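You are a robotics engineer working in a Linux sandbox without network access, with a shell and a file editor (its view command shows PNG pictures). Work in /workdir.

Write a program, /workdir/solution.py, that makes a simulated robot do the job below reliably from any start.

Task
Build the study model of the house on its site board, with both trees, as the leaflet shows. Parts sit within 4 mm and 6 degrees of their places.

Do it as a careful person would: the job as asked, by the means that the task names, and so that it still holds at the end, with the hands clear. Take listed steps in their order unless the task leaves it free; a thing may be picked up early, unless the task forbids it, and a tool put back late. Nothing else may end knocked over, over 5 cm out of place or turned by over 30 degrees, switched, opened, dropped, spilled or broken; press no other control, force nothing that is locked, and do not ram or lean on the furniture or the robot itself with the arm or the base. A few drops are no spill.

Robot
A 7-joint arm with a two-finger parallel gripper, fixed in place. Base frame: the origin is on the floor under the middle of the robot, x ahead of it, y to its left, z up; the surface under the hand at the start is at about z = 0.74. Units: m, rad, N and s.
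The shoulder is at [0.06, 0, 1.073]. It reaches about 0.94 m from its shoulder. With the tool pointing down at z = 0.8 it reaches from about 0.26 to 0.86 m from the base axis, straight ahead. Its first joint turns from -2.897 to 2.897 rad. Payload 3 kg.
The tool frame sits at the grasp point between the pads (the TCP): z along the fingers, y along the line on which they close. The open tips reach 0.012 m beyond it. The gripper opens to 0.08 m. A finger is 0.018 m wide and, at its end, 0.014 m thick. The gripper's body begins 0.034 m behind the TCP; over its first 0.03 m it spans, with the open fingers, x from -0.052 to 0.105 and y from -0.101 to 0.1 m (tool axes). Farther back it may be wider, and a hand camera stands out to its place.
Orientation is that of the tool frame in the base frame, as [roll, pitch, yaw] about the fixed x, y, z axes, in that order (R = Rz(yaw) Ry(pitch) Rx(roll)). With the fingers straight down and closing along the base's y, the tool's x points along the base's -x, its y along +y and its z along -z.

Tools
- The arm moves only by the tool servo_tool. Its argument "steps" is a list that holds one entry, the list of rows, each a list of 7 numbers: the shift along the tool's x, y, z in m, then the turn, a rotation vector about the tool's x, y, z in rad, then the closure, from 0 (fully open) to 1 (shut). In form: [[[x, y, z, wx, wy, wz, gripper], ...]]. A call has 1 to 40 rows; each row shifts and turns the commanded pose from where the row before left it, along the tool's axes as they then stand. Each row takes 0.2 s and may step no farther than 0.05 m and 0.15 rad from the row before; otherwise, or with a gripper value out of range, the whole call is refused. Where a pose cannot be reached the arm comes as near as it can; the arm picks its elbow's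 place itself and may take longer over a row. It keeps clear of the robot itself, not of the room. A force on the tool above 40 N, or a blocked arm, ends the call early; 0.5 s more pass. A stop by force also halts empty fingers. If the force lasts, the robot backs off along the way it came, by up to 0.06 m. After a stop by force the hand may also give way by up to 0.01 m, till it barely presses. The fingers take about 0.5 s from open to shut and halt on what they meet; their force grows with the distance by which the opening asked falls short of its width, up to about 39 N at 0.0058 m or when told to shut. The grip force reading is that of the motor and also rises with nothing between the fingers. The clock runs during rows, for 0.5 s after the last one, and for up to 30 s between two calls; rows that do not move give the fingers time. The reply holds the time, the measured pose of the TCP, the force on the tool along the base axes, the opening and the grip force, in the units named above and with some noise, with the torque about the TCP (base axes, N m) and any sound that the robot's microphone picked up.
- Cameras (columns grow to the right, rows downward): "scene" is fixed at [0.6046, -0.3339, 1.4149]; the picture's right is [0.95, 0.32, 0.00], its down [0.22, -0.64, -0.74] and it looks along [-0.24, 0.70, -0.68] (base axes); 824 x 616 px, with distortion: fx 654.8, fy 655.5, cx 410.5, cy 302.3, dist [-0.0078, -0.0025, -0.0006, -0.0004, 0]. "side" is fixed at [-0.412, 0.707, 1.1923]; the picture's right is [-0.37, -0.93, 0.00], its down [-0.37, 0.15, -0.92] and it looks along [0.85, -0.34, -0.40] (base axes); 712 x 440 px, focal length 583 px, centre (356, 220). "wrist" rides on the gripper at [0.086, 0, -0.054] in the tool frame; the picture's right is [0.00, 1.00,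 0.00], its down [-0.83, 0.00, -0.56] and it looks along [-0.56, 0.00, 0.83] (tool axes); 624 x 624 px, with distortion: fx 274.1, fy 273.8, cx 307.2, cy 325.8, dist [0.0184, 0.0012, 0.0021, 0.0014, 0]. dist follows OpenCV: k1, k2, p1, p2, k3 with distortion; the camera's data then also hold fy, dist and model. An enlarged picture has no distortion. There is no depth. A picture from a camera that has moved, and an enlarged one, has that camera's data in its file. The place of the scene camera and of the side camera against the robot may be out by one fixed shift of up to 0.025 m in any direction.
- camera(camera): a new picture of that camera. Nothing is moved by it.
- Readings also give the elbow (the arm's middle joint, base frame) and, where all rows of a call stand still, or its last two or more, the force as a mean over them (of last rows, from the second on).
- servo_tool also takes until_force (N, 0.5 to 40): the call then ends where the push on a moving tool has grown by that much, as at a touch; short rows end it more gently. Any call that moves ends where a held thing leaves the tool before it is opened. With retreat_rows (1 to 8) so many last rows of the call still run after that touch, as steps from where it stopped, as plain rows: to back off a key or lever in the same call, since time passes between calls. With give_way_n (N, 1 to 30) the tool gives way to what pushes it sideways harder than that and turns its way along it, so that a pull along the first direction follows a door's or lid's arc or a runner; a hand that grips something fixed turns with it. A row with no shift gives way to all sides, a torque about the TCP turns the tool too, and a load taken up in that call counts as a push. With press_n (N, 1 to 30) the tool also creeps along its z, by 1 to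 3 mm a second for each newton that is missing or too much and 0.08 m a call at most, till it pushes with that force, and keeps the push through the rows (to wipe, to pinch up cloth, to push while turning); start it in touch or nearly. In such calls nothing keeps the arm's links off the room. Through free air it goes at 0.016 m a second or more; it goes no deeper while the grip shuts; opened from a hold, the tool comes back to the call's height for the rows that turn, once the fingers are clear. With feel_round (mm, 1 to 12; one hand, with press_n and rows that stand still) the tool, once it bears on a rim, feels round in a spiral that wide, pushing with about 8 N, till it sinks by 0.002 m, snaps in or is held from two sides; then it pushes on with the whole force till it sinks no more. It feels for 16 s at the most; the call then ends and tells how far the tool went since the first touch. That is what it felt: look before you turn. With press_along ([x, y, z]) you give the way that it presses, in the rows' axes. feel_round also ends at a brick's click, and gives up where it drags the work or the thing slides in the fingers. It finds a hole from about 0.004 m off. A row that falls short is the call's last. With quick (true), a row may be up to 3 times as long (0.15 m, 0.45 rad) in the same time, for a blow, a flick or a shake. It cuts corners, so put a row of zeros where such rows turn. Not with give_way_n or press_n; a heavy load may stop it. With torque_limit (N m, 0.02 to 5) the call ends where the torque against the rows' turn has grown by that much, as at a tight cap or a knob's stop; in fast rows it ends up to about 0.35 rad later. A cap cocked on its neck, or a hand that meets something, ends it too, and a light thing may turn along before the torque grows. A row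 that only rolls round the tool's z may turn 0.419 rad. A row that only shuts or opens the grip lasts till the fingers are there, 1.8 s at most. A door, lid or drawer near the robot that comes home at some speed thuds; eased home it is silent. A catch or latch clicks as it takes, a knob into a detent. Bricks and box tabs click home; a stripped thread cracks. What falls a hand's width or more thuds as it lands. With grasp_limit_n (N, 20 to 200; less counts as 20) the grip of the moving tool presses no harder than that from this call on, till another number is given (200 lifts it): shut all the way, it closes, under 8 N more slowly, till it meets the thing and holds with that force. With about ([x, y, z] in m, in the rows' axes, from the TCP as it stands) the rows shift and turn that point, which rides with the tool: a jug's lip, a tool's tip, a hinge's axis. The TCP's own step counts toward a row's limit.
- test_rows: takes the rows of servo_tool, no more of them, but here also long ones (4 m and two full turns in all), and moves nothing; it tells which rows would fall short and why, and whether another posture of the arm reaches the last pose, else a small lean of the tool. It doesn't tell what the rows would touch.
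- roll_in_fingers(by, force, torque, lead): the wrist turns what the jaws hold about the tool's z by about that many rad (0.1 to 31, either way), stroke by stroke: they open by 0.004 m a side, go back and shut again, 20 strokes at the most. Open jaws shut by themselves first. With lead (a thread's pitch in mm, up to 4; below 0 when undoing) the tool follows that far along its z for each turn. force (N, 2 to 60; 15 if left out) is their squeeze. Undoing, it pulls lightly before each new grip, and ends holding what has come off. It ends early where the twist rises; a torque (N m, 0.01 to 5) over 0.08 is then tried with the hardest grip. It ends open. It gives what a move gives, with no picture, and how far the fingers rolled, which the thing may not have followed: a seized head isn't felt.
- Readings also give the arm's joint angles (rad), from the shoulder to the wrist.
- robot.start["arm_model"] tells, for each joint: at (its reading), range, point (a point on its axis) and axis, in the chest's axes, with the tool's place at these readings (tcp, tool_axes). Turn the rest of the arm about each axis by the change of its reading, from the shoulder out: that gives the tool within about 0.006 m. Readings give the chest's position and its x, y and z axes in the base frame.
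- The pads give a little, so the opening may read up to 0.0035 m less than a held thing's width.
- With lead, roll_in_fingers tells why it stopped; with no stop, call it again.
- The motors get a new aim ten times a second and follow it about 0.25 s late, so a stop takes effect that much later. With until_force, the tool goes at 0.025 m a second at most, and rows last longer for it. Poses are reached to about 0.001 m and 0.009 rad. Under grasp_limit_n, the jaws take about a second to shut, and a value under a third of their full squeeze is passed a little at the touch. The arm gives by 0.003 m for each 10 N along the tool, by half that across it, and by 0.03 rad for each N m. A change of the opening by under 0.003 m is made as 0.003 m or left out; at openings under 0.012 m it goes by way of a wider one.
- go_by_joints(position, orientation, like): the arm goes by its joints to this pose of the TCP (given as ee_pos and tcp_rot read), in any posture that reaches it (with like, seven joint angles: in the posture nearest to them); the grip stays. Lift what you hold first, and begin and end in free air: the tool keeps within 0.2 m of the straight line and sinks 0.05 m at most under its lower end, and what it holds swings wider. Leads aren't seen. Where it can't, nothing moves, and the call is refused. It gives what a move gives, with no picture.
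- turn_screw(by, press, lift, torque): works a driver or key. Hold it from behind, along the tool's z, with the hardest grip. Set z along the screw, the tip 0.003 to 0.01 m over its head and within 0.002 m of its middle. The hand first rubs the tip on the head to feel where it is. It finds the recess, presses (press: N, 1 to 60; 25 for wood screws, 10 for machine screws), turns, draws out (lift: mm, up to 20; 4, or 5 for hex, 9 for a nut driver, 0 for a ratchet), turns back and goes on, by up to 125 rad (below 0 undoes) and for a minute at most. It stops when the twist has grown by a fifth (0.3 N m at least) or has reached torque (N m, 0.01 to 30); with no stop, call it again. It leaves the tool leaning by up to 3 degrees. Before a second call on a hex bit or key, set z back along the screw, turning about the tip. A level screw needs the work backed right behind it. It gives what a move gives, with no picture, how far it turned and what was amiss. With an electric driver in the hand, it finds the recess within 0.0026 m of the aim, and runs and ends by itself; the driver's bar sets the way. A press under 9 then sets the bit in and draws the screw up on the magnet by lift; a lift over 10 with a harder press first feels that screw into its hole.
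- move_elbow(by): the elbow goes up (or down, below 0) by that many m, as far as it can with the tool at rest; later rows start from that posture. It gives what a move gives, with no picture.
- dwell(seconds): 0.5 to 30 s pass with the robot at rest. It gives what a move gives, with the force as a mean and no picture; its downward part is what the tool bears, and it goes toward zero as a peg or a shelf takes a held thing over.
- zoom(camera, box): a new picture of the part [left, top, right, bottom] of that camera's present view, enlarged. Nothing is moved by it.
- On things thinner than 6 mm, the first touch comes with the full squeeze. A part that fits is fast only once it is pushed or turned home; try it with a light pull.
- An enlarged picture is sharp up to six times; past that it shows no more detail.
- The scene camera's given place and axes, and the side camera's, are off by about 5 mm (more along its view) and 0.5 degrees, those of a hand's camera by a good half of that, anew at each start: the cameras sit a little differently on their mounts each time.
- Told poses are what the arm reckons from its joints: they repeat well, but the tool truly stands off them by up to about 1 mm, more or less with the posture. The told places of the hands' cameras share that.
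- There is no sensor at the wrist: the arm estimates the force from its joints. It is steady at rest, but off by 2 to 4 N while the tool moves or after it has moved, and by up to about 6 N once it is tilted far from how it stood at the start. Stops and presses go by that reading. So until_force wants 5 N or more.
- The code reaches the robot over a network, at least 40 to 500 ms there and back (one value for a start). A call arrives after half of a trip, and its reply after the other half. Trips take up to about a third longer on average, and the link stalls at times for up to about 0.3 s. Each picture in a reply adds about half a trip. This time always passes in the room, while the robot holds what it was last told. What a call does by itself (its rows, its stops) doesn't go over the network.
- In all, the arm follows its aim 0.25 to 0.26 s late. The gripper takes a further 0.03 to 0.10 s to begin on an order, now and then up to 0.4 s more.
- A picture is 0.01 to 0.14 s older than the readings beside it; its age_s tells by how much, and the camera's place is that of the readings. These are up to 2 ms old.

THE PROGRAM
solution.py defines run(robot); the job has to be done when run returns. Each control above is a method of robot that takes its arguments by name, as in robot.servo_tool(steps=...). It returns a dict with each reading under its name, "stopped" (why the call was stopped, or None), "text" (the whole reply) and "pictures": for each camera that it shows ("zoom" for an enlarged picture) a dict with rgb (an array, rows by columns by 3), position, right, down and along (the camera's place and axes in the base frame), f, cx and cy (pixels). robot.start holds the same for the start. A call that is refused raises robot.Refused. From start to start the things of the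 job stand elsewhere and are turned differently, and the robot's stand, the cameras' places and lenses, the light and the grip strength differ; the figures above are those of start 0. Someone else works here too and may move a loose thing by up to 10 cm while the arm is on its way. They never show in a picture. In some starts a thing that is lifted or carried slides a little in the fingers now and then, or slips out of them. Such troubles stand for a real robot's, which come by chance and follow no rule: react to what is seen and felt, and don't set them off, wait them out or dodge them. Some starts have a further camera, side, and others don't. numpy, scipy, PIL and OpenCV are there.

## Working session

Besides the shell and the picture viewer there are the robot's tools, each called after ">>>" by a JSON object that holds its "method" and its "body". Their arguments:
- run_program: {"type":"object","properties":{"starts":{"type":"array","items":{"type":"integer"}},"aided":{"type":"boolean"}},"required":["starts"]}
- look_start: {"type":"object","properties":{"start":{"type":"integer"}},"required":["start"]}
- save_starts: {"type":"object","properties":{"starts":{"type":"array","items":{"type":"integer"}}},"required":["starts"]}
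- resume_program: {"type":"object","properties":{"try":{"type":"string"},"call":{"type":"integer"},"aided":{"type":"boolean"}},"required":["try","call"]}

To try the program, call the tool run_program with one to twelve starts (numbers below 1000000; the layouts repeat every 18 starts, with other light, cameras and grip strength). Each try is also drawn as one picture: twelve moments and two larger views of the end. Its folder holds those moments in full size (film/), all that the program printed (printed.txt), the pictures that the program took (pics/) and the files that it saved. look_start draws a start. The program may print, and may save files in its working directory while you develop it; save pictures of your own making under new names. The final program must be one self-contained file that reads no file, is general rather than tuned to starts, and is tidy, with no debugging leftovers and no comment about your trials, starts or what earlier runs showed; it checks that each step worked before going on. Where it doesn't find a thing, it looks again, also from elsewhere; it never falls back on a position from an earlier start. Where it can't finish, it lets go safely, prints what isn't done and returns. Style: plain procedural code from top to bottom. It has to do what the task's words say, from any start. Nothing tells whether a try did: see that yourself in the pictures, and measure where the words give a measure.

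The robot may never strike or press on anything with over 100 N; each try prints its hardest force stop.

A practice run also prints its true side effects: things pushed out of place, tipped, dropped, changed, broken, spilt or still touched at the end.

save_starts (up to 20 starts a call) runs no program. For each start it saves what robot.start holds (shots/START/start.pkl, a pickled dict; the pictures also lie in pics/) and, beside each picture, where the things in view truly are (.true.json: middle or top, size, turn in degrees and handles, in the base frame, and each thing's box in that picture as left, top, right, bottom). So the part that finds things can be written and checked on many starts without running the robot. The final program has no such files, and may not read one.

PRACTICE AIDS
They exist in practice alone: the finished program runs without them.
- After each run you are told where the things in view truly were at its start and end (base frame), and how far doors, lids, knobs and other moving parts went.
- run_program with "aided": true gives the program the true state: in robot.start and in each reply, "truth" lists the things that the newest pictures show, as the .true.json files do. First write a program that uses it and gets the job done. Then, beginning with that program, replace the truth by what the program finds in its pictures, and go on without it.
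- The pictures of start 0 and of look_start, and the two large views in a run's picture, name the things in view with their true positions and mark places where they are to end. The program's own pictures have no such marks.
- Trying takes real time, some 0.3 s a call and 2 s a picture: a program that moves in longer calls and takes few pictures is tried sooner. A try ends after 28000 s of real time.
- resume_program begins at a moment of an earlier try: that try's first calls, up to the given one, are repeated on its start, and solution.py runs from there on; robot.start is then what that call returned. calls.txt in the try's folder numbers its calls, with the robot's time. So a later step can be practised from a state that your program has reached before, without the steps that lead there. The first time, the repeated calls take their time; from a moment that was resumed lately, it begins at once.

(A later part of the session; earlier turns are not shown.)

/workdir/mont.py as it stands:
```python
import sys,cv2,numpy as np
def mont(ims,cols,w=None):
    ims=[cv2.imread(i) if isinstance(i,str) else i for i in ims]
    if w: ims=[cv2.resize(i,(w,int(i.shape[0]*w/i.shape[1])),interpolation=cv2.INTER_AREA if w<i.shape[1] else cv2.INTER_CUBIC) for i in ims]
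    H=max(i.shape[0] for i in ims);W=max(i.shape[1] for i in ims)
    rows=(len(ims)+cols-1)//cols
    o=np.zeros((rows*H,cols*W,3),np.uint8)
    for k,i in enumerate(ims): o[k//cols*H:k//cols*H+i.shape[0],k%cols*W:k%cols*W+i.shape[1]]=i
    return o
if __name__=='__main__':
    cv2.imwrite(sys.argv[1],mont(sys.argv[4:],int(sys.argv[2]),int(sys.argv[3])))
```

>>> {"method": "run_program", "body": {"starts": [361,362,363,364,365,366,367,368,369,370,371,372]}}

```text
start 361: the program ran to its end; ended at 852 s after 923 calls; force stops 0; side effects: none; picture: runs/058_start361/film.png
truly, at the start (base frame, m): site board middle [0.374, 0.468, 0.749], turned -59.0 degrees; window wall middle [0.249, 0.737, 0.778], turned -71.0 degrees; red wall middle [0.169, 0.753, 0.778], turned -71.0 degrees; blue wall middle [0.131, 0.651, 0.778], turned -71.0 degrees; model column middle [0.555, 0.29, 0.782], turned -50.0 degrees; model column middle [0.587, 0.251, 0.782], turned -50.0 degrees; model column middle [0.597, 0.325, 0.782], turned -50.0 degrees; model column middle [0.629, 0.287, 0.782], turned -50.0 degrees; model staircase middle [0.667, 0.082, 0.778], turned 29.0 degrees; long floor slab middle [0.548, 0.166, 0.746], turned -47.0 degrees; terrace slab middle [0.002, 0.615, 0.746], turned -22.0 degrees; notched wall middle [0.197, 0.674, 0.772], turned -71.0 degrees; notched wall middle [0.103, 0.73, 0.772], turned -71.0 degrees; roof beam middle [0.213, 0.354, 0.748], turned -43.0 degrees; roof beam middle [0.397, 0.213, 0.748], turned -140.0 degrees; roof slab middle [0.474, 0.122, 0.757], turned -38.0 degrees
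truly, at the end (base frame, m): site board middle [0.374, 0.468, 0.749], turned -59.0 degrees; window wall middle [0.408, 0.53, 0.78], turned -59.0 degrees; red wall middle [0.36, 0.576, 0.78], turned -149.0 degrees; blue wall middle [0.407, 0.439, 0.78], turned -60.0 degrees; model column middle [0.374, 0.52, 0.784], turned -59.0 degrees; model column middle [0.326, 0.409, 0.784], turned 31.0 degrees; model column middle [0.451, 0.448, 0.784], turned 30.0 degrees; model column middle [0.342, 0.381, 0.784], turned -59.0 degrees; model staircase middle [0.33, 0.465, 0.786], turned -59.0 degrees; long floor slab middle [0.401, 0.507, 0.818], turned -59.0 degrees; terrace slab middle [0.365, 0.413, 0.818], turned -60.0 degrees; notched wall middle [0.424, 0.468, 0.843], turned -150.0 degrees; notched wall middle [0.368, 0.563, 0.843], turned -149.0 degrees; roof beam middle [0.383, 0.508, 0.868], turned -60.0 degrees; roof beam middle [0.409, 0.524, 0.868], turned -60.0 degrees; roof slab middle [0.396, 0.516, 0.882], turned 120.0 degrees

start 362: the program ran to its end; ended at 1009 s after 971 calls; force stops 0; side effects: none; picture: runs/058_start362/film.png
truly, at the start (base frame, m): site board middle [0.548, 0.39, 0.749], turned -47.0 degrees; window wall middle [0.41, 0.666, 0.778], turned -62.0 degrees; red wall middle [0.328, 0.67, 0.778], turned -62.0 degrees; blue wall middle [0.306, 0.563, 0.778], turned -62.0 degrees; model column middle [0.688, 0.21, 0.782], turned -48.0 degrees; model column middle [0.721, 0.172, 0.782], turned -48.0 degrees; model column middle [0.729, 0.246, 0.782], turned -48.0 degrees; model column middle [0.762, 0.209, 0.782], turned -48.0 degrees; model staircase middle [0.906, 0.205, 0.778], turned 103.0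 degrees; long floor slab middle [0.687, 0.076, 0.746], turned -40.0 degrees; terrace slab middle [0.213, 0.486, 0.746], turned -92.0 degrees; notched wall middle [0.368, 0.596, 0.772], turned -62.0 degrees; notched wall middle [0.266, 0.637, 0.772], turned -62.0 degrees; roof beam middle [0.385, 0.301, 0.748], turned -86.0 degrees; roof beam middle [0.532, 0.168, 0.748], turned -3.0 degrees; roof slab middle [0.625, 0.014, 0.757], turned 142.0 degrees
truly, at the end (base frame, m): site board middle [0.548, 0.39, 0.749], turned -47.0 degrees; window wall middle [0.567, 0.458, 0.78], turned -47.0 degrees; red wall middle [0.51, 0.492, 0.78], turned -137.0 degrees; blue wall middle [0.587, 0.369, 0.78], turned -47.0 degrees; model column middle [0.536, 0.441, 0.784], turned -47.0 degrees; model column middle [0.513, 0.322, 0.784], turned 43.0 degrees; model column middle [0.627, 0.388, 0.784], turned -137.0 degrees; model column middle [0.535, 0.299, 0.784], turned 133.0 degrees; model staircase middle [0.504, 0.378, 0.786], turned -47.0 degrees; long floor slab middle [0.565, 0.434, 0.818], turned -47.0 degrees; terrace slab middle [0.55, 0.335, 0.818], turned -47.0 degrees; notched wall middle [0.52, 0.482, 0.843], turned -137.0 degrees; notched wall middle [0.595, 0.401, 0.843], turned -137.0 degrees; roof beam middle [0.569, 0.452, 0.868], turned -47.0 degrees; roof beam middle [0.546, 0.431, 0.868], turned -47.0 degrees; roof slab middle [0.557, 0.442, 0.882], turned -47.0 degrees

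start 363: the program ran to its end; ended at 1040 s after 923 calls; force stops 0; side effects: none; picture: runs/058_start363/film.png
truly, at the start (base frame, m): site board middle [0.451, 0.48, 0.749], turned -56.0 degrees; window wall middle [0.335, 0.736, 0.778], turned -60.0 degrees; red wall middle [0.253, 0.738, 0.778], turned -60.0 degrees; blue wall middle [0.234, 0.63, 0.778], turned -60.0 degrees; model column middle [0.603, 0.299, 0.782], turned -39.0 degrees; model column middle [0.642, 0.268, 0.782], turned -39.0 degrees; model column middle [0.637, 0.342, 0.782], turned -39.0 degrees; model column middle [0.676, 0.311, 0.782], turned -39.0 degrees; model staircase middle [0.726, 0.222, 0.778], turned 46.0 degrees; long floor slab middle [0.59, 0.207, 0.746], turned -49.0 degrees; terrace slab middle [0.157, 0.539, 0.746], turned 60.0 degrees; notched wall middle [0.295, 0.665, 0.772], turned -60.0 degrees; notched wall middle [0.193, 0.703, 0.772], turned -60.0 degrees; roof beam middle [0.277, 0.361, 0.748], turned 113.0 degrees; roof beam middle [0.397, 0.33, 0.748], turned -49.0 degrees; roof slab middle [0.557, 0.112, 0.757], turned -53.0 degrees
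truly, at the end (base frame, m): site board middle [0.451, 0.48, 0.749], turned -56.0 degrees; window wall middle [0.48, 0.544, 0.78], turned -56.0 degrees; red wall middle [0.43, 0.587, 0.78], turned 34.0 degrees; blue wall middle [0.486, 0.454, 0.78], turned -56.0 degrees; model column middle [0.448, 0.532, 0.784], turned -56.0 degrees; model column middle [0.406, 0.418, 0.784], turned 34.0 degrees; model column middle [0.529, 0.466, 0.784], turned 34.0 degrees; model column middle [0.425, 0.392, 0.784], turned -56.0 degrees; model staircase middle [0.406, 0.475, 0.786], turned -56.0 degrees; long floor slab middle [0.475, 0.521, 0.818], turned -55.0 degrees; terrace slab middle [0.445, 0.426, 0.818], turned -55.0 degrees; notched wall middle [0.438, 0.575, 0.843], turned -145.0 degrees; notched wall middle [0.501, 0.484, 0.843], turned -146.0 degrees; roof beam middle [0.482, 0.537, 0.868], turned 125.0 degrees; roof beam middle [0.457, 0.521, 0.868], turned -55.0 degrees; roof slab middle [0.47, 0.529, 0.882], turned 125.0 degrees

start 364: the program ran to its end; ended at 1046 s after 960 calls; force stops 0; side effects: none; picture: runs/058_start364/film.png
truly, at the start (base frame, m): site board middle [0.259, 0.496, 0.749], turned -44.0 degrees; window wall middle [0.074, 0.839, 0.778], turned -22.0 degrees; red wall middle [0.01, 0.79, 0.778], turned -22.0 degrees; blue wall middle [0.062, 0.694, 0.778], turned -22.0 degrees; model column middle [0.403, 0.361, 0.782], turned -45.0 degrees; model column middle [0.438, 0.325, 0.782], turned -45.0 degrees; model column middle [0.442, 0.4, 0.782], turned -45.0 degrees; model column middle [0.477, 0.364, 0.782], turned -45.0 degrees; model staircase middle [0.655, 0.485, 0.778], turned -86.0 degrees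; long floor slab middle [0.506, 0.202, 0.746], turned -46.0 degrees; terrace slab middle [-0.129, 0.666, 0.746], turned -89.0 degrees; notched wall middle [0.088, 0.759, 0.772], turned -22.0 degrees; notched wall middle [-0.016, 0.725, 0.772], turned -22.0 degrees; roof beam middle [-0.007, 0.553, 0.748], turned 136.0 degrees; roof beam middle [0.252, 0.3, 0.748], turned 133.0 degrees; roof slab middle [0.381, 0.163, 0.757], turned 128.0 degrees
truly, at the end (base frame, m): site board middle [0.259, 0.497, 0.749], turned -44.0 degrees; window wall middle [0.274, 0.565, 0.78], turned -44.0 degrees; red wall middle [0.216, 0.596, 0.78], turned -134.0 degrees; blue wall middle [0.299, 0.478, 0.78], turned -44.0 degrees; model column middle [0.245, 0.546, 0.784], turned 136.0 degrees; model column middle [0.229, 0.426, 0.784], turned 47.0 degrees; model column middle [0.338, 0.499, 0.784], turned -133.0 degrees; model column middle [0.252, 0.404, 0.784], turned -43.0 degrees; model staircase middle [0.216, 0.482, 0.786], turned -44.0 degrees; long floor slab middle [0.274, 0.541, 0.818], turned -44.0 degrees; terrace slab middle [0.265, 0.442, 0.818], turned -44.0 degrees; notched wall middle [0.227, 0.586, 0.843], turned -134.0 degrees; notched wall middle [0.306, 0.51, 0.843], turned -134.0 degrees; roof beam middle [0.277, 0.559, 0.868], turned 136.0 degrees; roof beam middle [0.256, 0.537, 0.868], turned 137.0 degrees; roof slab middle [0.266, 0.548, 0.882], turned -43.0 degrees

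start 365: the program ran to its end; ended at 1533 s after 1239 calls; force stops 0; side effects: none; picture: runs/058_start365/film.png
truly, at the start (base frame, m): site board middle [0.495, -0.032, 0.749], turned -95.0 degrees; window wall middle [0.607, 0.253, 0.778], turned -105.0 degrees; red wall middle [0.55, 0.313, 0.778], turned -105.0 degrees; blue wall middle [0.461, 0.25, 0.778], turned -105.0 degrees; model column middle [0.482, -0.282, 0.782], turned -88.0 degrees; model column middle [0.484, -0.332, 0.782], turned -88.0 degrees; model column middle [0.537, -0.279, 0.782], turned -88.0 degrees; model column middle [0.539, -0.329, 0.782], turned -88.0 degrees; model staircase middle [0.694, -0.381, 0.778], turned -6.0 degrees; long floor slab middle [0.407, -0.361, 0.746], turned -92.0 degrees; terrace slab middle [0.328, 0.235, 0.746], turned 164.0 degrees; notched wall middle [0.528, 0.232, 0.772], turned -105.0 degrees; notched wall middle [0.483, 0.331, 0.772], turned -105.0 degrees; roof beam middle [0.329, -0.01, 0.748], turned 95.0 degrees; roof beam middle [0.285, -0.041, 0.748], turned 98.0 degrees; roof slab middle [0.314, -0.304, 0.757], turned 105.0 degrees
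truly, at the end (base frame, m): site board middle [0.495, -0.032, 0.749], turned -95.0 degrees; window wall middle [0.558, -0.001, 0.78], turned -95.0 degrees; red wall middle [0.545, 0.064, 0.78], turned 175.0 degrees; blue wall middle [0.505, -0.075, 0.78], turned -95.0 degrees; model column middle [0.421, -0.052, 0.784], turned -5.0 degrees; model column middle [0.419, -0.083, 0.784], turned 85.0 degrees; model column middle [0.525, 0.011, 0.784], turned -95.0 degrees; model column middle [0.547, -0.092, 0.784], turned -5.0 degrees; model staircase middle [0.456, -0.008, 0.786], turned -95.0 degrees; long floor slab middle [0.54, -0.015, 0.818], turned -95.0 degrees; terrace slab middle [0.456, -0.071, 0.818], turned -94.0 degrees; notched wall middle [0.546, 0.049, 0.843], turned 175.0 degrees; notched wall middle [0.536, -0.061, 0.843], turned 175.0 degrees; roof beam middle [0.526, -0.004, 0.868], turned -95.0 degrees; roof beam middle [0.556, -0.007, 0.868], turned 85.0 degrees; roof slab middle [0.541, -0.006, 0.882], turned -95.0 degrees

start 366: the program ran to its end; ended at 1198 s after 1224 calls; force stops 0; side effects: none; picture: runs/058_start366/film.png
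truly, at the start (base frame, m): site board middle [0.456, 0.287, 0.749], turned -52.0 degrees; window wall middle [0.316, 0.574, 0.778], turned -74.0 degrees; red wall middle [0.237, 0.595, 0.778], turned -74.0 degrees; blue wall middle [0.194, 0.494, 0.778], turned -74.0 degrees; model column middle [0.635, 0.163, 0.782], turned -46.0 degrees; model column middle [0.669, 0.128, 0.782], turned -46.0 degrees; model column middle [0.674, 0.202, 0.782], turned -46.0 degrees; model column middle [0.709, 0.166, 0.782], turned -46.0 degrees; model staircase middle [0.77, 0.007, 0.778], turned -53.0 degrees; long floor slab middle [0.634, 0.011, 0.746], turned -41.0 degrees; terrace slab middle [0.112, 0.399, 0.746], turned -54.0 degrees; notched wall middle [0.261, 0.514, 0.772], turned -74.0 degrees; notched wall middle [0.17, 0.575, 0.772], turned -74.0 degrees; roof beam middle [0.258, 0.242, 0.748], turned -26.0 degrees; roof beam middle [0.401, 0.129, 0.748], turned -46.0 degrees; roof slab middle [0.569, -0.05, 0.757], turned -53.0 degrees
truly, at the end (base frame, m): site board middle [0.457, 0.287, 0.749], turned -52.0 degrees; window wall middle [0.481, 0.353, 0.78], turned -52.0 degrees; red wall middle [0.428, 0.391, 0.78], turned 38.0 degrees; blue wall middle [0.494, 0.263, 0.78], turned -52.0 degrees; model column middle [0.449, 0.339, 0.784], turned -52.0 degrees; model column middle [0.416, 0.222, 0.784], turned 38.0 degrees; model column middle [0.536, 0.278, 0.784], turned 38.0 degrees; model column middle [0.436, 0.197, 0.784], turned -52.0 degrees; model staircase middle [0.412, 0.279, 0.786], turned -52.0 degrees; long floor slab middle [0.478, 0.329, 0.818], turned -52.0 degrees; terrace slab middle [0.455, 0.231, 0.818], turned -52.0 degrees;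 notched wall middle [0.438, 0.381, 0.843], turned 38.0 degrees; notched wall middle [0.506, 0.294, 0.843], turned -142.0 degrees; roof beam middle [0.46, 0.328, 0.868], turned -52.0 degrees; roof beam middle [0.484, 0.347, 0.868], turned 128.0 degrees; roof slab middle [0.472, 0.338, 0.882], turned 128.0 degrees

start 367: the program ran to its end; ended at 979 s after 939 calls; force stops 0; side effects: none; picture: runs/058_start367/film.png
truly, at the start (base frame, m): site board middle [0.489, 0.3, 0.749], turned 30.0 degrees; window wall middle [0.357, 0.542, 0.778], turned -63.0 degrees; red wall middle [0.276, 0.548, 0.778], turned -63.0 degrees; blue wall middle [0.252, 0.441, 0.778], turned -63.0 degrees; model column middle [0.649, 0.174, 0.782], turned -47.0 degrees; model column middle [0.683, 0.137, 0.782], turned -47.0 degrees; model column middle [0.689, 0.211, 0.782], turned -47.0 degrees; model column middle [0.723, 0.175, 0.782], turned -47.0 degrees; model staircase middle [0.907, 0.191, 0.778], turned 124.0 degrees; long floor slab middle [0.611, 0.081, 0.746], turned -61.0 degrees; terrace slab middle [0.119, 0.409, 0.746], turned -50.0 degrees; notched wall middle [0.314, 0.473, 0.772], turned -63.0 degrees; notched wall middle [0.214, 0.516, 0.772], turned -63.0 degrees; roof beam middle [0.207, 0.332, 0.748], turned 168.0 degrees; roof beam middle [0.385, 0.094, 0.748], turned -41.0 degrees; roof slab middle [0.543, -0.031, 0.757], turned -47.0 degrees
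truly, at the end (base frame, m): site board middle [0.489, 0.3, 0.749], turned 30.0 degrees; window wall middle [0.428, 0.333, 0.78], turned 30.0 degrees; red wall middle [0.382, 0.286, 0.78], turned -60.0 degrees; blue wall middle [0.519, 0.333, 0.78], turned -150.0 degrees; model column middle [0.437, 0.3, 0.784], turned 30.0 degrees; model column middle [0.547, 0.251, 0.784], turned 30.0 degrees; model column middle [0.509, 0.377, 0.784], turned 120.0 degrees; model column middle [0.575, 0.267, 0.784], turned -150.0 degrees; model staircase middle [0.491, 0.255, 0.786], turned 30.0 degrees; long floor slab middle [0.451, 0.326, 0.818], turned 30.0 degrees; terrace slab middle [0.543, 0.29, 0.818], turned 30.0 degrees; notched wall middle [0.395, 0.294, 0.843], turned -60.0 degrees; notched wall middle [0.49, 0.349, 0.843], turned -60.0 degrees; roof beam middle [0.435, 0.335, 0.868], turned -150.0 degrees; roof beam middle [0.45, 0.309, 0.868], turned 30.0 degrees; roof slab middle [0.442, 0.323, 0.882], turned 30.0 degrees

start 368: the program ran to its end; ended at 1239 s after 1210 calls; force stops 0; side effects: none; picture: runs/058_start368/film.png
truly, at the start (base frame, m): site board middle [0.385, 0.493, 0.749], turned -136.0 degrees; window wall middle [0.268, 0.727, 0.778], turned -44.0 degrees; red wall middle [0.19, 0.705, 0.778], turned -44.0 degrees; blue wall middle [0.202, 0.596, 0.778], turned -44.0 degrees; model column middle [0.557, 0.275, 0.782], turned -38.0 degrees; model column middle [0.597, 0.245, 0.782], turned -38.0 degrees; model column middle [0.591, 0.319, 0.782], turned -38.0 degrees; model column middle [0.63, 0.288, 0.782], turned -38.0 degrees; model staircase middle [0.435, 0.312, 0.778], turned -124.0 degrees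; long floor slab middle [0.534, 0.179, 0.746], turned -42.0 degrees; terrace slab middle [0.127, 0.552, 0.746], turned 40.0 degrees; notched wall middle [0.251, 0.647, 0.772], turned -44.0 degrees; notched wall middle [0.142, 0.654, 0.772], turned -44.0 degrees; roof beam middle [0.3, 0.226, 0.748], turned -58.0 degrees; roof beam middle [0.321, 0.294, 0.748], turned -30.0 degrees; roof slab middle [0.549, 0.049, 0.757], turned -41.0 degrees
truly, at the end (base frame, m): site board middle [0.385, 0.493, 0.749], turned -136.0 degrees; window wall middle [0.453, 0.476, 0.78], turned -136.0 degrees; red wall middle [0.486, 0.533, 0.78], turned -45.0 degrees; blue wall middle [0.364, 0.454, 0.78], turned 44.0 degrees; model column middle [0.436, 0.506, 0.784], turned 135.0 degrees; model column middle [0.316, 0.526, 0.784], turned 134.0 degrees; model column middle [0.384, 0.414, 0.784], turned 134.0 degrees; model column middle [0.294, 0.504, 0.784], turned 44.0 degrees; model staircase middle [0.372, 0.536, 0.786], turned -136.0 degrees; long floor slab middle [0.43, 0.477, 0.818], turned -136.0 degrees; terrace slab middle [0.33, 0.49, 0.818], turned -135.0 degrees; notched wall middle [0.476, 0.523, 0.843], turned -46.0 degrees; notched wall middle [0.398, 0.446, 0.843], turned -45.0 degrees; roof beam middle [0.448, 0.474, 0.868], turned -136.0 degrees; roof beam middle [0.426, 0.496, 0.868], turned -135.0 degrees; roof slab middle [0.437, 0.485, 0.882], turned -135.0 degrees

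start 369: the program ran to its end; ended at 2017 s after 1342 calls; force stops 0; side effects: none; picture: runs/058_start369/film.png
truly, at the start (base frame, m): site board middle [0.374, 0.443, 0.749], turned 136.0 degrees; window wall middle [0.266, 0.74, 0.778], turned -67.0 degrees; red wall middle [0.186, 0.752, 0.778], turned -67.0 degrees; blue wall middle [0.154, 0.647, 0.778], turned -67.0 degrees; model column middle [0.564, 0.271, 0.782], turned -54.0 degrees; model column middle [0.593, 0.231, 0.782], turned -54.0 degrees; model column middle [0.608, 0.304, 0.782], turned -54.0 degrees; model column middle [0.638, 0.263, 0.782], turned -54.0 degrees; model staircase middle [0.783, 0.26, 0.778], turned 53.0 degrees; long floor slab middle [0.552, 0.17, 0.746], turned -48.0 degrees; terrace slab middle [0.049, 0.61, 0.746], turned 43.0 degrees; notched wall middle [0.218, 0.674, 0.772], turned -67.0 degrees; notched wall middle [0.121, 0.724, 0.772], turned -67.0 degrees; roof beam middle [0.204, 0.359, 0.748], turned -55.0 degrees; roof beam middle [0.354, 0.233, 0.748], turned 141.0 degrees; roof slab middle [0.48, 0.098, 0.757], turned -67.0 degrees
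truly, at the end (base frame, m): site board middle [0.374, 0.443, 0.749], turned 136.0 degrees; window wall middle [0.359, 0.375, 0.78], turned 136.0 degrees; red wall middle [0.418, 0.344, 0.78], turned -133.0 degrees; blue wall middle [0.334, 0.462, 0.78], turned -44.0 degrees; model column middle [0.389, 0.394, 0.784], turned 136.0 degrees; model column middle [0.295, 0.441, 0.784], turned 46.0 degrees; model column middle [0.381, 0.535, 0.784], turned -43.0 degrees; model column middle [0.404, 0.513, 0.784], turned -134.0 degrees; model staircase middle [0.417, 0.458, 0.786], turned 137.0 degrees; long floor slab middle [0.36, 0.4, 0.818], turned 137.0 degrees; terrace slab middle [0.368, 0.498, 0.818], turned 136.0 degrees; notched wall middle [0.407, 0.355, 0.843], turned -134.0 degrees; notched wall middle [0.327, 0.431, 0.843], turned -133.0 degrees; roof beam middle [0.378, 0.404, 0.868], turned 137.0 degrees; roof beam middle [0.357, 0.382, 0.868], turned 137.0 degrees; roof slab middle [0.367, 0.393, 0.882], turned 137.0 degrees

start 370: the program ran to its end; ended at 1783 s after 1503 calls; force stops 0; side effects: none; picture: runs/058_start370/film.png
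truly, at the start (base frame, m): site board middle [0.452, 0.407, 0.749], turned 55.0 degrees; window wall middle [0.38, 0.66, 0.778], turned -52.0 degrees; red wall middle [0.299, 0.649, 0.778], turned -52.0 degrees; blue wall middle [0.296, 0.54, 0.778], turned -52.0 degrees; model column middle [0.576, 0.287, 0.782], turned -61.0 degrees; model column middle [0.6, 0.243, 0.782], turned -61.0 degrees; model column middle [0.624, 0.314, 0.782], turned -61.0 degrees; model column middle [0.648, 0.27, 0.782], turned -61.0 degrees; model staircase middle [0.846, 0.124, 0.778], turned 24.0 degrees; long floor slab middle [0.707, 0.027, 0.746], turned -136.0 degrees; terrace slab middle [0.064, 0.533, 0.746], turned 94.0 degrees; notched wall middle [0.351, 0.583, 0.772], turned -52.0 degrees; notched wall middle [0.244, 0.606, 0.772], turned -52.0 degrees; roof beam middle [0.254, 0.323, 0.748], turned -26.0 degrees; roof beam middle [0.405, 0.153, 0.748], turned -42.0 degrees; roof slab middle [0.562, 0.148, 0.757], turned 120.0 degrees
truly, at the end (base frame, m): site board middle [0.452, 0.407, 0.749], turned 55.0 degrees; window wall middle [0.382, 0.412, 0.78], turned 55.0 degrees; red wall middle [0.361, 0.349, 0.78], turned -35.0 degrees; blue wall middle [0.465, 0.449, 0.78], turned -125.0 degrees; model column middle [0.526, 0.388, 0.784], turned 55.0 degrees; model column middle [0.545, 0.414, 0.784], turned -35.0 degrees; model column middle [0.438, 0.485, 0.784], turned -125.0 degrees; model column middle [0.405, 0.385, 0.784], turned 55.0 degrees; model staircase middle [0.473, 0.367, 0.786], turned 55.0 degrees; long floor slab middle [0.407, 0.415, 0.818], turned 55.0 degrees; terrace slab middle [0.506, 0.422, 0.818], turned 55.0 degrees; notched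 wall middle [0.37, 0.362, 0.843], turned 145.0 degrees; notched wall middle [0.433, 0.453, 0.843], turned 145.0 degrees; roof beam middle [0.414, 0.399, 0.868], turned 55.0 degrees; roof beam middle [0.39, 0.416, 0.868], turned 55.0 degrees; roof slab middle [0.402, 0.408, 0.882], turned 55.0 degrees

start 371: the program ran to its end; ended at 1258 s after 1008 calls; force stops 0; side effects: none; picture: runs/058_start371/film.png
truly, at the start (base frame, m): site board middle [0.477, 0.46, 0.749], turned 140.0 degrees; window wall middle [0.388, 0.76, 0.778], turned -45.0 degrees; red wall middle [0.308, 0.741, 0.778], turned -45.0 degrees; blue wall middle [0.318, 0.632, 0.778], turned -45.0 degrees; model column middle [0.646, 0.297, 0.782], turned -43.0 degrees; model column middle [0.683, 0.263, 0.782], turned -43.0 degrees; model column middle [0.684, 0.337, 0.782], turned -43.0 degrees; model column middle [0.72, 0.303, 0.782], turned -43.0 degrees; model staircase middle [0.827, 0.198, 0.778], turned -168.0 degrees; long floor slab middle [0.647, 0.142, 0.746], turned -39.0 degrees; terrace slab middle [0.197, 0.6, 0.746], turned 175.0 degrees; notched wall middle [0.367, 0.681, 0.772], turned -45.0 degrees; notched wall middle [0.259, 0.691, 0.772], turned -45.0 degrees; roof beam middle [0.253, 0.422, 0.748], turned -83.0 degrees; roof beam middle [0.466, 0.239, 0.748], turned -73.0 degrees; roof slab middle [0.58, 0.065, 0.757], turned 122.0 degrees
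truly, at the end (base frame, m): site board middle [0.477, 0.46, 0.749], turned 140.0 degrees; window wall middle [0.466, 0.391, 0.78], turned 140.0 degrees; red wall middle [0.526, 0.364, 0.78], turned -130.0 degrees; blue wall middle [0.436, 0.477, 0.78], turned -40.0 degrees; model column middle [0.495, 0.411, 0.784], turned 50.0 degrees; model column middle [0.398, 0.453, 0.784], turned 50.0 degrees; model column middle [0.479, 0.552, 0.784], turned -130.0 degrees; model column middle [0.503, 0.532, 0.784], turned 50.0 degrees; model staircase middle [0.519, 0.477, 0.786], turned 140.0 degrees; long floor slab middle [0.465, 0.415, 0.818], turned 140.0 degrees; terrace slab middle [0.468, 0.514, 0.818], turned 141.0 degrees; notched wall middle [0.515, 0.374, 0.843], turned -130.0 degrees; notched wall middle [0.431, 0.444, 0.843], turned -130.0 degrees; roof beam middle [0.483, 0.421, 0.868], turned -40.0 degrees; roof beam middle [0.464, 0.398, 0.868], turned -40.0 degrees; roof slab middle [0.473, 0.409, 0.882], turned -40.0 degrees

start 372: the program ran to its end; ended at 1570 s after 1115 calls; force stops 0; side effects: none; picture: runs/058_start372/film.png
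truly, at the start (base frame, m): site board middle [0.527, 0.357, 0.749], turned -45.0 degrees; window wall middle [0.426, 0.607, 0.778], turned -56.0 degrees; red wall middle [0.345, 0.603, 0.778], turned -56.0 degrees; blue wall middle [0.333, 0.495, 0.778], turned -56.0 degrees; model column middle [0.686, 0.219, 0.782], turned -45.0 degrees; model column middle [0.721, 0.184, 0.782], turned -45.0 degrees; model column middle [0.725, 0.258, 0.782], turned -45.0 degrees; model column middle [0.76, 0.223, 0.782], turned -45.0 degrees; model staircase middle [0.788, 0.135, 0.778], turned 25.0 degrees; long floor slab middle [0.696, 0.086, 0.746], turned 130.0 degrees; terrace slab middle [0.191, 0.474, 0.746], turned 71.0 degrees; notched wall middle [0.391, 0.533, 0.772], turned -56.0 degrees; notched wall middle [0.286, 0.564, 0.772], turned -56.0 degrees; roof beam middle [0.375, 0.274, 0.748], turned 165.0 degrees; roof beam middle [0.502, 0.162, 0.748], turned 107.0 degrees; roof slab middle [0.641, 0.01, 0.757], turned -44.0 degrees
truly, at the end (base frame, m): site board middle [0.527, 0.357, 0.749], turned -45.0 degrees; window wall middle [0.544, 0.425, 0.78], turned -45.0 degrees; red wall middle [0.486, 0.458, 0.78], turned -135.0 degrees; blue wall middle [0.567, 0.337, 0.78], turned -45.0 degrees; model column middle [0.514, 0.407, 0.784], turned -45.0 degrees; model column middle [0.494, 0.288, 0.784], turned 45.0 degrees; model column middle [0.607, 0.357, 0.784], turned 45.0 degrees; model column middle [0.517, 0.266, 0.784], turned 135.0 degrees; model staircase middle [0.484, 0.344, 0.786], turned -45.0 degrees; long floor slab middle [0.544, 0.401, 0.818], turned -45.0 degrees; terrace slab middle [0.532, 0.302, 0.818], turned -45.0 degrees;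 notched wall middle [0.498, 0.447, 0.843], turned -135.0 degrees; notched wall middle [0.576, 0.37, 0.843], turned -135.0 degrees; roof beam middle [0.548, 0.419, 0.868], turned -45.0 degrees; roof beam middle [0.527, 0.398, 0.868], turned 135.0 degrees; roof slab middle [0.537, 0.409, 0.882], turned -45.0 degrees
```

```bash
cd /workdir && ls -d runs/* 2>/dev/null | tail -3; ls | head -50; cat ends.py
```

```text
runs/058_start370
runs/058_start371
runs/058_start372
__pycache__
an
build.py
callof
dev
ends.py
ev.py
keep
lg
mont.py
offs.py
pics
runs
shots
sm
solution.py
solution_final_a.py
solution_final_b.py
src
src_bak1
src_bak10
src_bak2
src_bak3
src_bak4
src_bak5
src_bak6
src_bak7
src_bak8
src_bak9
start0
t1.py
t10.py
t100.py
t101.py
t102.py
t103.py
t104.py
t105.py
t106.py
t107.py
t11.py
t12.py
t13.py
t14.py
t15.py
t16.py
t17.py
t18.py
t19.py
t2.py
import sys,glob,json,os
fs=[]
for d in sorted(glob.glob(f'runs/{sys.argv[1]}*'),key=lambda d:int(d.split('start')[1])):
    P=sorted(glob.glob(d+'/pics/*zoom.png'),key=lambda p:int(os.path.basename(p).split('_')[0]))
    sc=json.load(open(d+'/pics/000_scene.json'))['position']
    f=[p for p in P[-3:] if json.load(open(p[:-3]+'json'))['position']==sc]
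    print(d,os.path.basename(P[-1]),len(f),end='; ');fs+=f[-1:] or P[-1:]
os.system('python3 mont.py /tmp/o.png 4 480 '+' '.join(fs))
```

```bash
cd /workdir && for d in runs/058_*; do echo "== $d"; cat $d/printed.txt | cut -c1-200; done; python3 ends.py 058; echo; cat t102.py
```

```text
== runs/058_start361
== runs/058_start362
== runs/058_start363
== runs/058_start364
== runs/058_start365
== runs/058_start366
== runs/058_start367
== runs/058_start368
== runs/058_start369
== runs/058_start370
== runs/058_start371
== runs/058_start372
runs/058_start361 972_zoom.png 1; runs/058_start362 1023_zoom.png 1; runs/058_start363 975_zoom.png 1; runs/058_start364 1012_zoom.png 1; runs/058_start365 1298_zoom.png 1; runs/058_start366 1278_zoom.png 1; runs/058_start367 990_zoom.png 1; runs/058_start368 1266_zoom.png 1; runs/058_start369 1405_zoom.png 1; runs/058_start370 1564_zoom.png 1; runs/058_start371 1064_zoom.png 1; runs/058_start372 1175_zoom.png 1; 
import numpy as np
ns={};exec(open('/workdir/solution.py').read(),ns);STEPS,SHAPES=ns['STEPS'],ns['SHAPES']
K=['window wall','red wall','blue wall']+['column']*4+['staircase','long slab','terrace slab']+['notched wall']*2+['beam']*2+['roof']
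Z=[780]*3+[784]*4+[786,818,818,843,843,868,868,882]
D={330:"457 287 -52 482 353 -52 428 391 -142 493 263 -52 449 339 -52 416 222 38 535 278 38 436 197 128 412 279 -52 478 329 -52 455 232 -52 437 381 38 506 294 -142 460 328 -52 484 347 -52 471 338 -52",
331:"489 300 30 428 334 30 381 287 -60 519 333 31 437 300 30 548 250 -150 509 377 -60 575 267 -150 490 255 30 451 327 30 543 290 31 395 295 -60 490 350 -60 435 336 30 450 309 30 443 323 -150",
332:"385 493 -136 453 475 -136 486 533 -46 365 454 -136 436 506 134 316 526 134 385 414 134 294 504 45 372 536 -136 430 477 -136 330 489 -135 397 447 -46 477 523 -46 448 474 44 427 496 -136 438 484 43",
333:"374 443 136 359 375 -43 417 343 46 334 462 -43 388 393 136 405 513 46 382 535 -43 294 441 47 416 458 137 359 399 136 368 498 136 406 355 -134 326 430 -134 356 382 -44 377 403 -44 366 392 -44",
334:"452 407 55 382 412 55 361 349 -35 465 450 -125 405 386 -125 526 388 54 438 486 -125 545 414 55 473 367 55 406 416 55 506 422 54 369 363 145 432 453 -35 389 417 -125 413 400 -125 401 409 -125",
335:"477 460 140 466 391 140 527 363 -130 436 477 140 495 411 50 504 532 -40 398 453 50 479 552 -40 518 477 140 465 415 140 468 515 140 515 373 -130 431 444 50 483 420 -40 463 397 -41 473 409 -41",
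336:"527 357 -45 544 426 -45 486 458 -135 566 337 -45 514 407 -45 606 358 45 517 266 45 495 288 46 484 344 -45 543 401 -45 531 303 -45 497 447 46 575 370 -135 547 419 -45 526 397 -45 536 408 -44",
337:"383 429 135 366 361 -45 424 328 -135 345 449 -45 397 378 135 417 498 -46 304 429 -45 394 521 135 427 442 135 368 385 135 380 485 135 414 339 -135 337 417 -135 365 367 -45 386 389 -46 376 378 -46",
338:"456 357 -45 473 425 -45 416 458 -135 496 337 -45 443 408 -45 424 288 45 536 357 45 446 266 135 413 344 -45 473 402 -45 460 302 -45 427 448 -135 504 369 -135 455 398 -46 477 420 134 466 409 134",
339:"254 545 -38 264 615 -38 202 640 51 296 530 -38 235 594 142 230 473 -129 333 554 -128 255 453 -38 213 527 -38 265 590 -38 266 491 -39 214 631 -129 300 562 -129 247 585 -39 266 608 141 257 596 142",
340:"423 386 -44 440 455 -44 382 486 46 463 367 -44 409 436 -44 391 316 46 502 387 46 414 294 136 381 372 -44 438 430 -44 428 332 -44 392 476 46 471 399 -134 442 448 -44 421 427 136 432 437 136",
341:"533 -97 -88 592 -59 -88 571 4 -178 548 -139 -88 557 -52 -88 463 -158 -178 591 -152 2 462 -126 2 492 -78 -88 575 -76 -88 499 -141 -88 573 -11 -178 576 -121 -178 560 -67 -88 590 -66 -88 575 -66 -88"}
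for s,t in D.items():
    A=np.array(t.split(),float).reshape(-1,3);b=A[0];E=[];used=set()
    for k,z,(x,y,a) in zip(K,Z,A[1:]):
        p=(x-b[0]+1j*(y-b[1]))*np.exp(-1j*np.radians(b[2]));per=360/SHAPES[k]['symmetry']
        e,n=min((np.hypot(abs(p-st[1]-1j*st[2]),z-740-st[3]-SHAPES[k]['middle'][2]*1000),n) for n,st in enumerate(STEPS) if st[0]==k)
        used.add(n);E.append((e,abs((a-b[2]-STEPS[n][4]+per/2)%per-per/2)))
    c=''.join({'zoom':'z','servo_tool':'s','test_rows':'t'}.get(l.split()[3].rstrip(':,'),'o') for l in open(f'runs/053_start{s}/calls.txt'))
    print(s,len(used),'parts; worst %.1f mm %.0f deg'%tuple(np.max(E,0)),'; look-rounds',c.count('tsztsztsztsz'))
```

View /tmp/o.png

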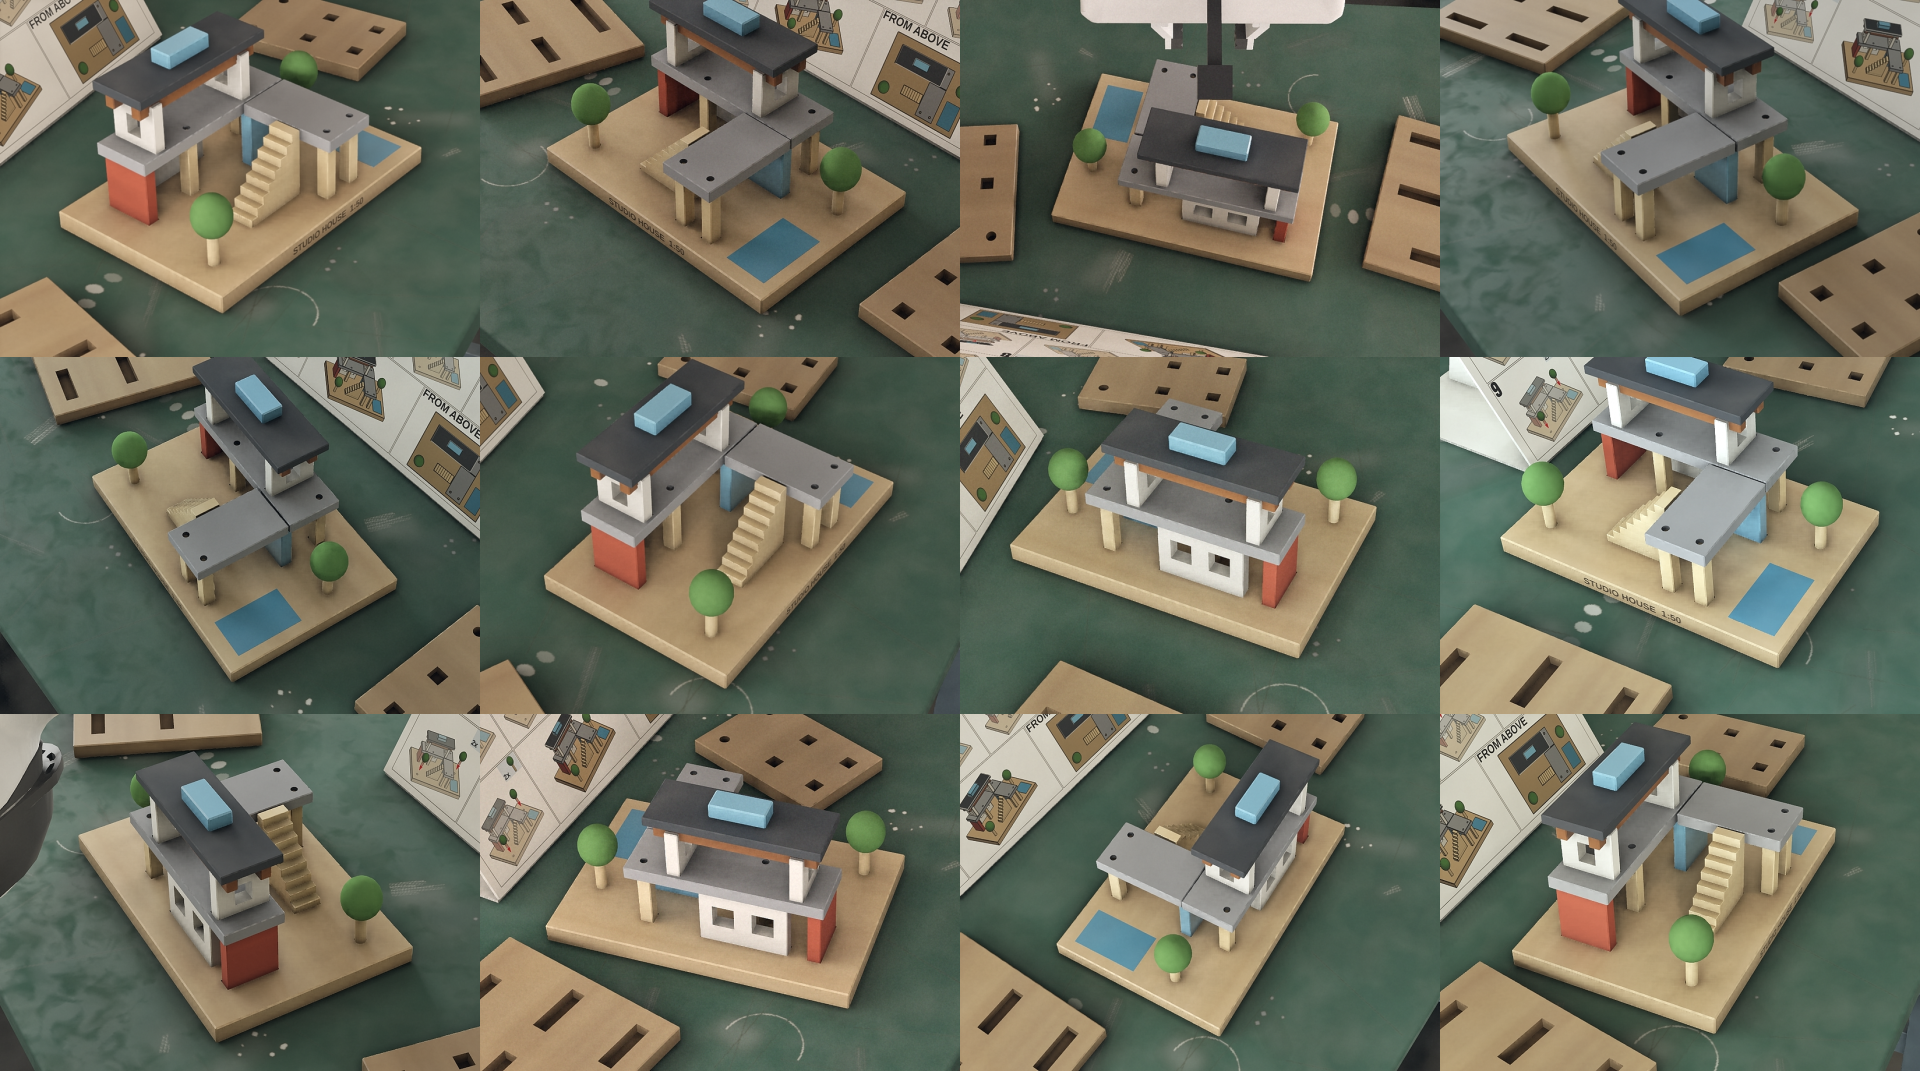

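```bash
cd /workdir && python3 - <<'E'
s=open('t102.py').read()
a=s.index('D={');b=s.index('for s,t in D')
D='''D={361:"374 468 -59 408 530 -59 360 576 -149 407 439 -60 374 520 -59 326 409 31 451 448 30 342 381 -59 330 465 -59 401 507 -59 365 413 -60 424 468 -150 368 563 -149 383 508 -60 409 524 -60 396 516 120",
362:"548 390 -47 567 458 -47 510 492 -137 587 369 -47 536 441 -47 513 322 43 627 388 -137 535 299 133 504 378 -47 565 434 -47 550 335 -47 520 482 -137 595 401 -137 569 452 -47 546 431 -47 557 442 -47",
363:"451 480 -56 480 544 -56 430 587 34 486 454 -56 448 532 -56 406 418 34 529 466 34 425 392 -56 406 475 -56 475 521 -55 445 426 -55 438 575 -145 501 484 -146 482 537 125 457 521 -55 470 529 125",
364:"259 497 -44 274 565 -44 216 596 -134 299 478 -44 245 546 136 229 426 47 338 499 -133 252 404 -43 216 482 -44 274 541 -44 265 442 -44 227 586 -134 306 510 -134 277 559 136 256 537 137 266 548 -43",
365:"495 -32 -95 558 -1 -95 545 64 175 505 -75 -95 421 -52 -5 419 -83 85 525 11 -95 547 -92 -5 456 -8 -95 540 -15 -95 456 -71 -94 546 49 175 536 -61 175 526 -4 -95 556 -7 85 541 -6 -95",
366:"457 287 -52 481 353 -52 428 391 38 494 263 -52 449 339 -52 416 222 38 536 278 38 436 197 -52 412 279 -52 478 329 -52 455 231 -52 438 381 38 506 294 -142 460 328 -52 484 347 128 472 338 128",
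367:"489 300 30 428 333 30 382 286 -60 519 333 -150 437 300 30 547 251 30 509 377 120 575 267 -150 491 255 30 451 326 30 543 290 30 395 294 -60 490 349 -60 435 335 -150 450 309 30 442 323 30",
368:"385 493 -136 453 476 -136 486 533 -45 364 454 44 436 506 135 316 526 134 384 414 134 294 504 44 372 536 -136 430 477 -136 330 490 -135 476 523 -46 398 446 -45 448 474 -136 426 496 -135 437 485 -135",
369:"374 443 136 359 375 136 418 344 -133 334 462 -44 389 394 136 295 441 46 381 535 -43 404 513 -134 417 458 137 360 400 137 368 498 136 407 355 -134 327 431 -133 378 404 137 357 382 137 367 393 137",
370:"452 407 55 382 412 55 361 349 -35 465 449 -125 526 388 55 545 414 -35 438 485 -125 405 385 55 473 367 55 407 415 55 506 422 55 370 362 145 433 453 145 414 399 55 390 416 55 402 408 55",
371:"477 460 140 466 391 140 526 364 -130 436 477 -40 495 411 50 398 453 50 479 552 -130 503 532 50 519 477 140 465 415 140 468 514 141 515 374 -130 431 444 -130 483 421 -40 464 398 -40 473 409 -40",
372:"527 357 -45 544 425 -45 486 458 -135 567 337 -45 514 407 -45 494 288 45 607 357 45 517 266 135 484 344 -45 544 401 -45 532 302 -45 498 447 -135 576 370 -135 548 419 -45 527 398 135 537 409 -45"}
'''
open('t108.py','w').write((s[:a]+D+s[b:]).replace('053_','058_'))
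E
python3 t108.py; cat t103.py; echo ----; cat ev.py; head -5 runs/058_start369/calls.txt | cut -c1-250; ls runs/058_start369; for d in runs/058_*; do echo -n "$d side:"; ls $d/pics | grep -c 000_side.png; done
```

```text
361 15 parts; worst 1.8 mm 1 deg ; look-rounds 1
362 15 parts; worst 1.9 mm 0 deg ; look-rounds 2
363 15 parts; worst 1.7 mm 1 deg ; look-rounds 1
364 15 parts; worst 1.8 mm 1 deg ; look-rounds 1
365 15 parts; worst 1.8 mm 1 deg ; look-rounds 1
366 15 parts; worst 1.6 mm 0 deg ; look-rounds 4
367 15 parts; worst 1.6 mm 0 deg ; look-rounds 1
368 15 parts; worst 2.2 mm 1 deg ; look-rounds 1
369 15 parts; worst 1.7 mm 1 deg ; look-rounds 9
370 15 parts; worst 2.2 mm 0 deg ; look-rounds 6
371 15 parts; worst 1.2 mm 1 deg ; look-rounds 2
372 15 parts; worst 2.2 mm 0 deg ; look-rounds 2
import re,glob,os,json,cv2,numpy as np
rows=[]
for s in range(330,342):
    d=f'runs/053_start{s}'
    L=[l.split() for l in open(d+'/calls.txt')]
    c=''.join({'zoom':'z','servo_tool':'s','test_rows':'t'}.get(l[3],'o') for l in L)
    P=sorted(glob.glob(d+'/pics/*zoom.png'),key=lambda p:int(os.path.basename(p).split('_')[0]))
    hits=[m.start() for m in re.finditer(r'(t+s{1,2}z){3,4}',c) if 40<m.start()<len(c)-25]
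    print(s,len(P),c.count('z'),[(h+1,L[h][1]) for h in hits][:5])
    for h in hits[:2]:
        print('    ',c[max(0,h-60):h],'|',[round(float(L[k][1])-float(L[k-1][1]),1) for k in range(h-10,h)])
        k=c[:h].count('z')
        if len(P)==c.count('z'):
            ims=[]
            for p in P[k-3:k]+[P[k+1],P[k+3],P[k+4]]:
                im=cv2.resize(cv2.imread(p),(280,240),interpolation=cv2.INTER_AREA)
                cv2.putText(im,f"{s}:{os.path.basename(p).split('_')[0]}",(4,16),0,.55,(0,255,255),2);ims.append(im)
            rows.append(np.hstack(ims))
cv2.imwrite('/tmp/o.png',np.vstack(rows))
----
"""ev.py RUN START [n]: pictures round the first n searches of a try without a log; keeps them in keep/"""
import re,glob,os,sys,shutil,cv2,numpy as np
r,s=sys.argv[1:3];n=int(sys.argv[3]) if len(sys.argv)>3 else 1
d=f'runs/{r}_start{s}';L=[l.split() for l in open(d+'/calls.txt')]
c=''.join({'zoom':'z','servo_tool':'s','test_rows':'t'}.get(l[3],'o') for l in L)
P=sorted(glob.glob(d+'/pics/*zoom.png'),key=lambda p:int(os.path.basename(p).split('_')[0]))
hits=[m.start() for m in re.finditer(r'(t+s{1,2}z){3,4}',c) if 40<m.start()<len(c)-25]
print(s,len(hits),[(h+1,L[h][1]) for h in hits][:8]);rows=[]
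for h in hits[:n]:
    k=c[:h].count('z');print('  ',c[h-50:h],[round(float(L[j][1])-float(L[j-1][1]),1) for j in range(h-10,h)],[os.path.basename(p).split('_')[0] for p in P[k-4:k+6]])
    ims=[]
    for p in P[k-4:k+6]:
        im=cv2.resize(cv2.imread(p),(380,340),interpolation=cv2.INTER_AREA)
        cv2.putText(im,os.path.basename(p).split('_')[0],(4,16),0,.55,(0,0,255),2);ims.append(im)
    rows+=[np.hstack(ims[:5]),np.hstack(ims[5:])]
    os.makedirs(f'keep/{s}',exist_ok=True)
    for p in P[:20]+P[k-12:k+30]: shutil.copy(p,f'keep/{s}');shutil.copy(p[:-3]+'json',f'keep/{s}')
cv2.imwrite('/tmp/o.png',np.vstack(rows[-2:]))
1 0.2 s zoom
2 1.2 s zoom
3 2.0 s test_rows
4 5.6 s servo_tool
5 6.0 s zoom
calls.txt
film
film.png
pics
printed.txt
solution.py
runs/058_start361 side:1
runs/058_start362 side:1
runs/058_start363 side:1
runs/058_start364 side:1
runs/058_start365 side:1
runs/058_start366 side:1
runs/058_start367 side:1
runs/058_start368 side:1
runs/058_start369 side:1
runs/058_start370 side:1
runs/058_start371 side:1
runs/058_start372 side:1
```

```bash
cd /workdir && sed -e 's/range(330,342)/range(361,373)/; s/053_/058_/; s/hits\[:2\]/hits[:3]/' t103.py > t109.py && python3 t109.py | cut -c1-220; ls dev; grep -n '"side"' solution.py dev/*.py | head
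```

```text
361 242 242 []
362 252 252 [(510, '503.2')]
     sszttstszzszssssttszszzzssssssssssssszzssszzsttstszzszssssss | [0.2, 0.2, 1.7, 0.1, 2.2, 1.4, 1.3, 1.4, 1.0, 1.1]
363 249 249 []
364 256 256 []
365 301 301 []
366 322 322 [(376, '308.2'), (1026, '991.1'), (1059, '1028.2')]
     tszzszsssstszzzttszszzzsssssssssssszzssszzsttstszzszsssstsss | [1.1, 0.0, 2.0, 1.4, 1.1, 1.4, 0.4, 1.7, 0.9, 1.2]
     ttsztszzzttsszszzzssssssssssssssszzssszzstsottstszzszssstsss | [0.1, 1.4, 0.1, 2.0, 1.8, 1.2, 0.0, 1.8, 0.9, 1.2]
     zzssszzstsottstszzszssstssstsztsztsztszzzttttttstszzszssssss | [0.1, 0.0, 1.3, 0.1, 2.0, 1.5, 1.1, 1.4, 1.0, 1.1]
367 246 246 []
368 320 320 []
369 356 356 [(299, '352.9'), (780, '1009.6'), (881, '1212.4'), (903, '1283.7'), (1112, '1603.8')]
     stszzzttszszzzssssssssssssssszzssszzsttstszzszsssstszzzttsss | [0.7, 3.5, 0.3, 0.6, 0.5, 1.3, 0.4, 3.1, 1.2, 1.5]
     sssszzssszzttstszzszssssttszszzzssssssssssszzssszzttstszzszs | [0.9, 0.3, 1.6, 0.4, 4.3, 0.4, 0.5, 2.0, 0.4, 1.9]
     sssssssssssssssssssssttszszzzsssssssssszzssszztsotstssssstso | [1.1, 0.4, 4.7, 6.6, 1.0, 1.3, 1.9, 0.4, 5.3, 1.2]
370 387 387 [(284, '284.9'), (315, '344.1'), (538, '623.6'), (857, '991.3'), (1052, '1250.2')]
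     szzzttszszzzsssssssssssssssszzssszzttstszzszsssstszzzttszsss | [0.2, 0.2, 0.3, 1.1, 0.2, 4.7, 0.2, 1.4, 1.4, 1.3]
     sszzttstszzszsssstszzzttszssstsztsztsztszzzttttstszzszssssss | [0.2, 0.3, 1.5, 0.2, 2.2, 1.3, 1.3, 1.5, 1.4, 1.1]
     zszzzsssssssssssssssssssssszzssszzsttttstszzszsssstszzzttsss | [0.6, 1.9, 0.2, 0.2, 0.4, 1.0, 0.2, 2.3, 1.1, 1.3]
371 266 266 [(299, '344.8')]
     sstszzzttszszzzsssssssssssszzssszzsttstszzszsssstszzzttszsss | [0.3, 0.5, 0.5, 1.1, 0.3, 2.8, 0.3, 1.9, 1.3, 1.4]
372 294 294 [(923, '1275.0')]
     zszzzssssssssssssssssttszzszzzsssssssssszzssszztsottstszzszs | [0.5, 0.4, 1.6, 0.4, 4.2, 0.5, 0.7, 1.8, 0.4, 1.8]
basic.py
cyc.py
dbg.py
ed.py
geo.py
geo1.pkl
lab0.pkl
lab1.pkl
lab10.pkl
lab13.pkl
lab15.pkl
lab17.pkl
lab2.pkl
lab3.pkl
lab4.pkl
lab5.pkl
lab7.pkl
lab8.pkl
layouts.py
noside.py
off.py
rect.py
run_cyc.py
run_drop.py
run_survey.py
x_common.py
x_far.py
x_nudge.py
solution.py:1221:def fixed_views(job, points=None, names=("scene", "side")):
dev/noside.py:5:        job["fixed"].pop("side", None)
dev/x_far.py:7:    for name in ("scene", "wrist", "side"):
```

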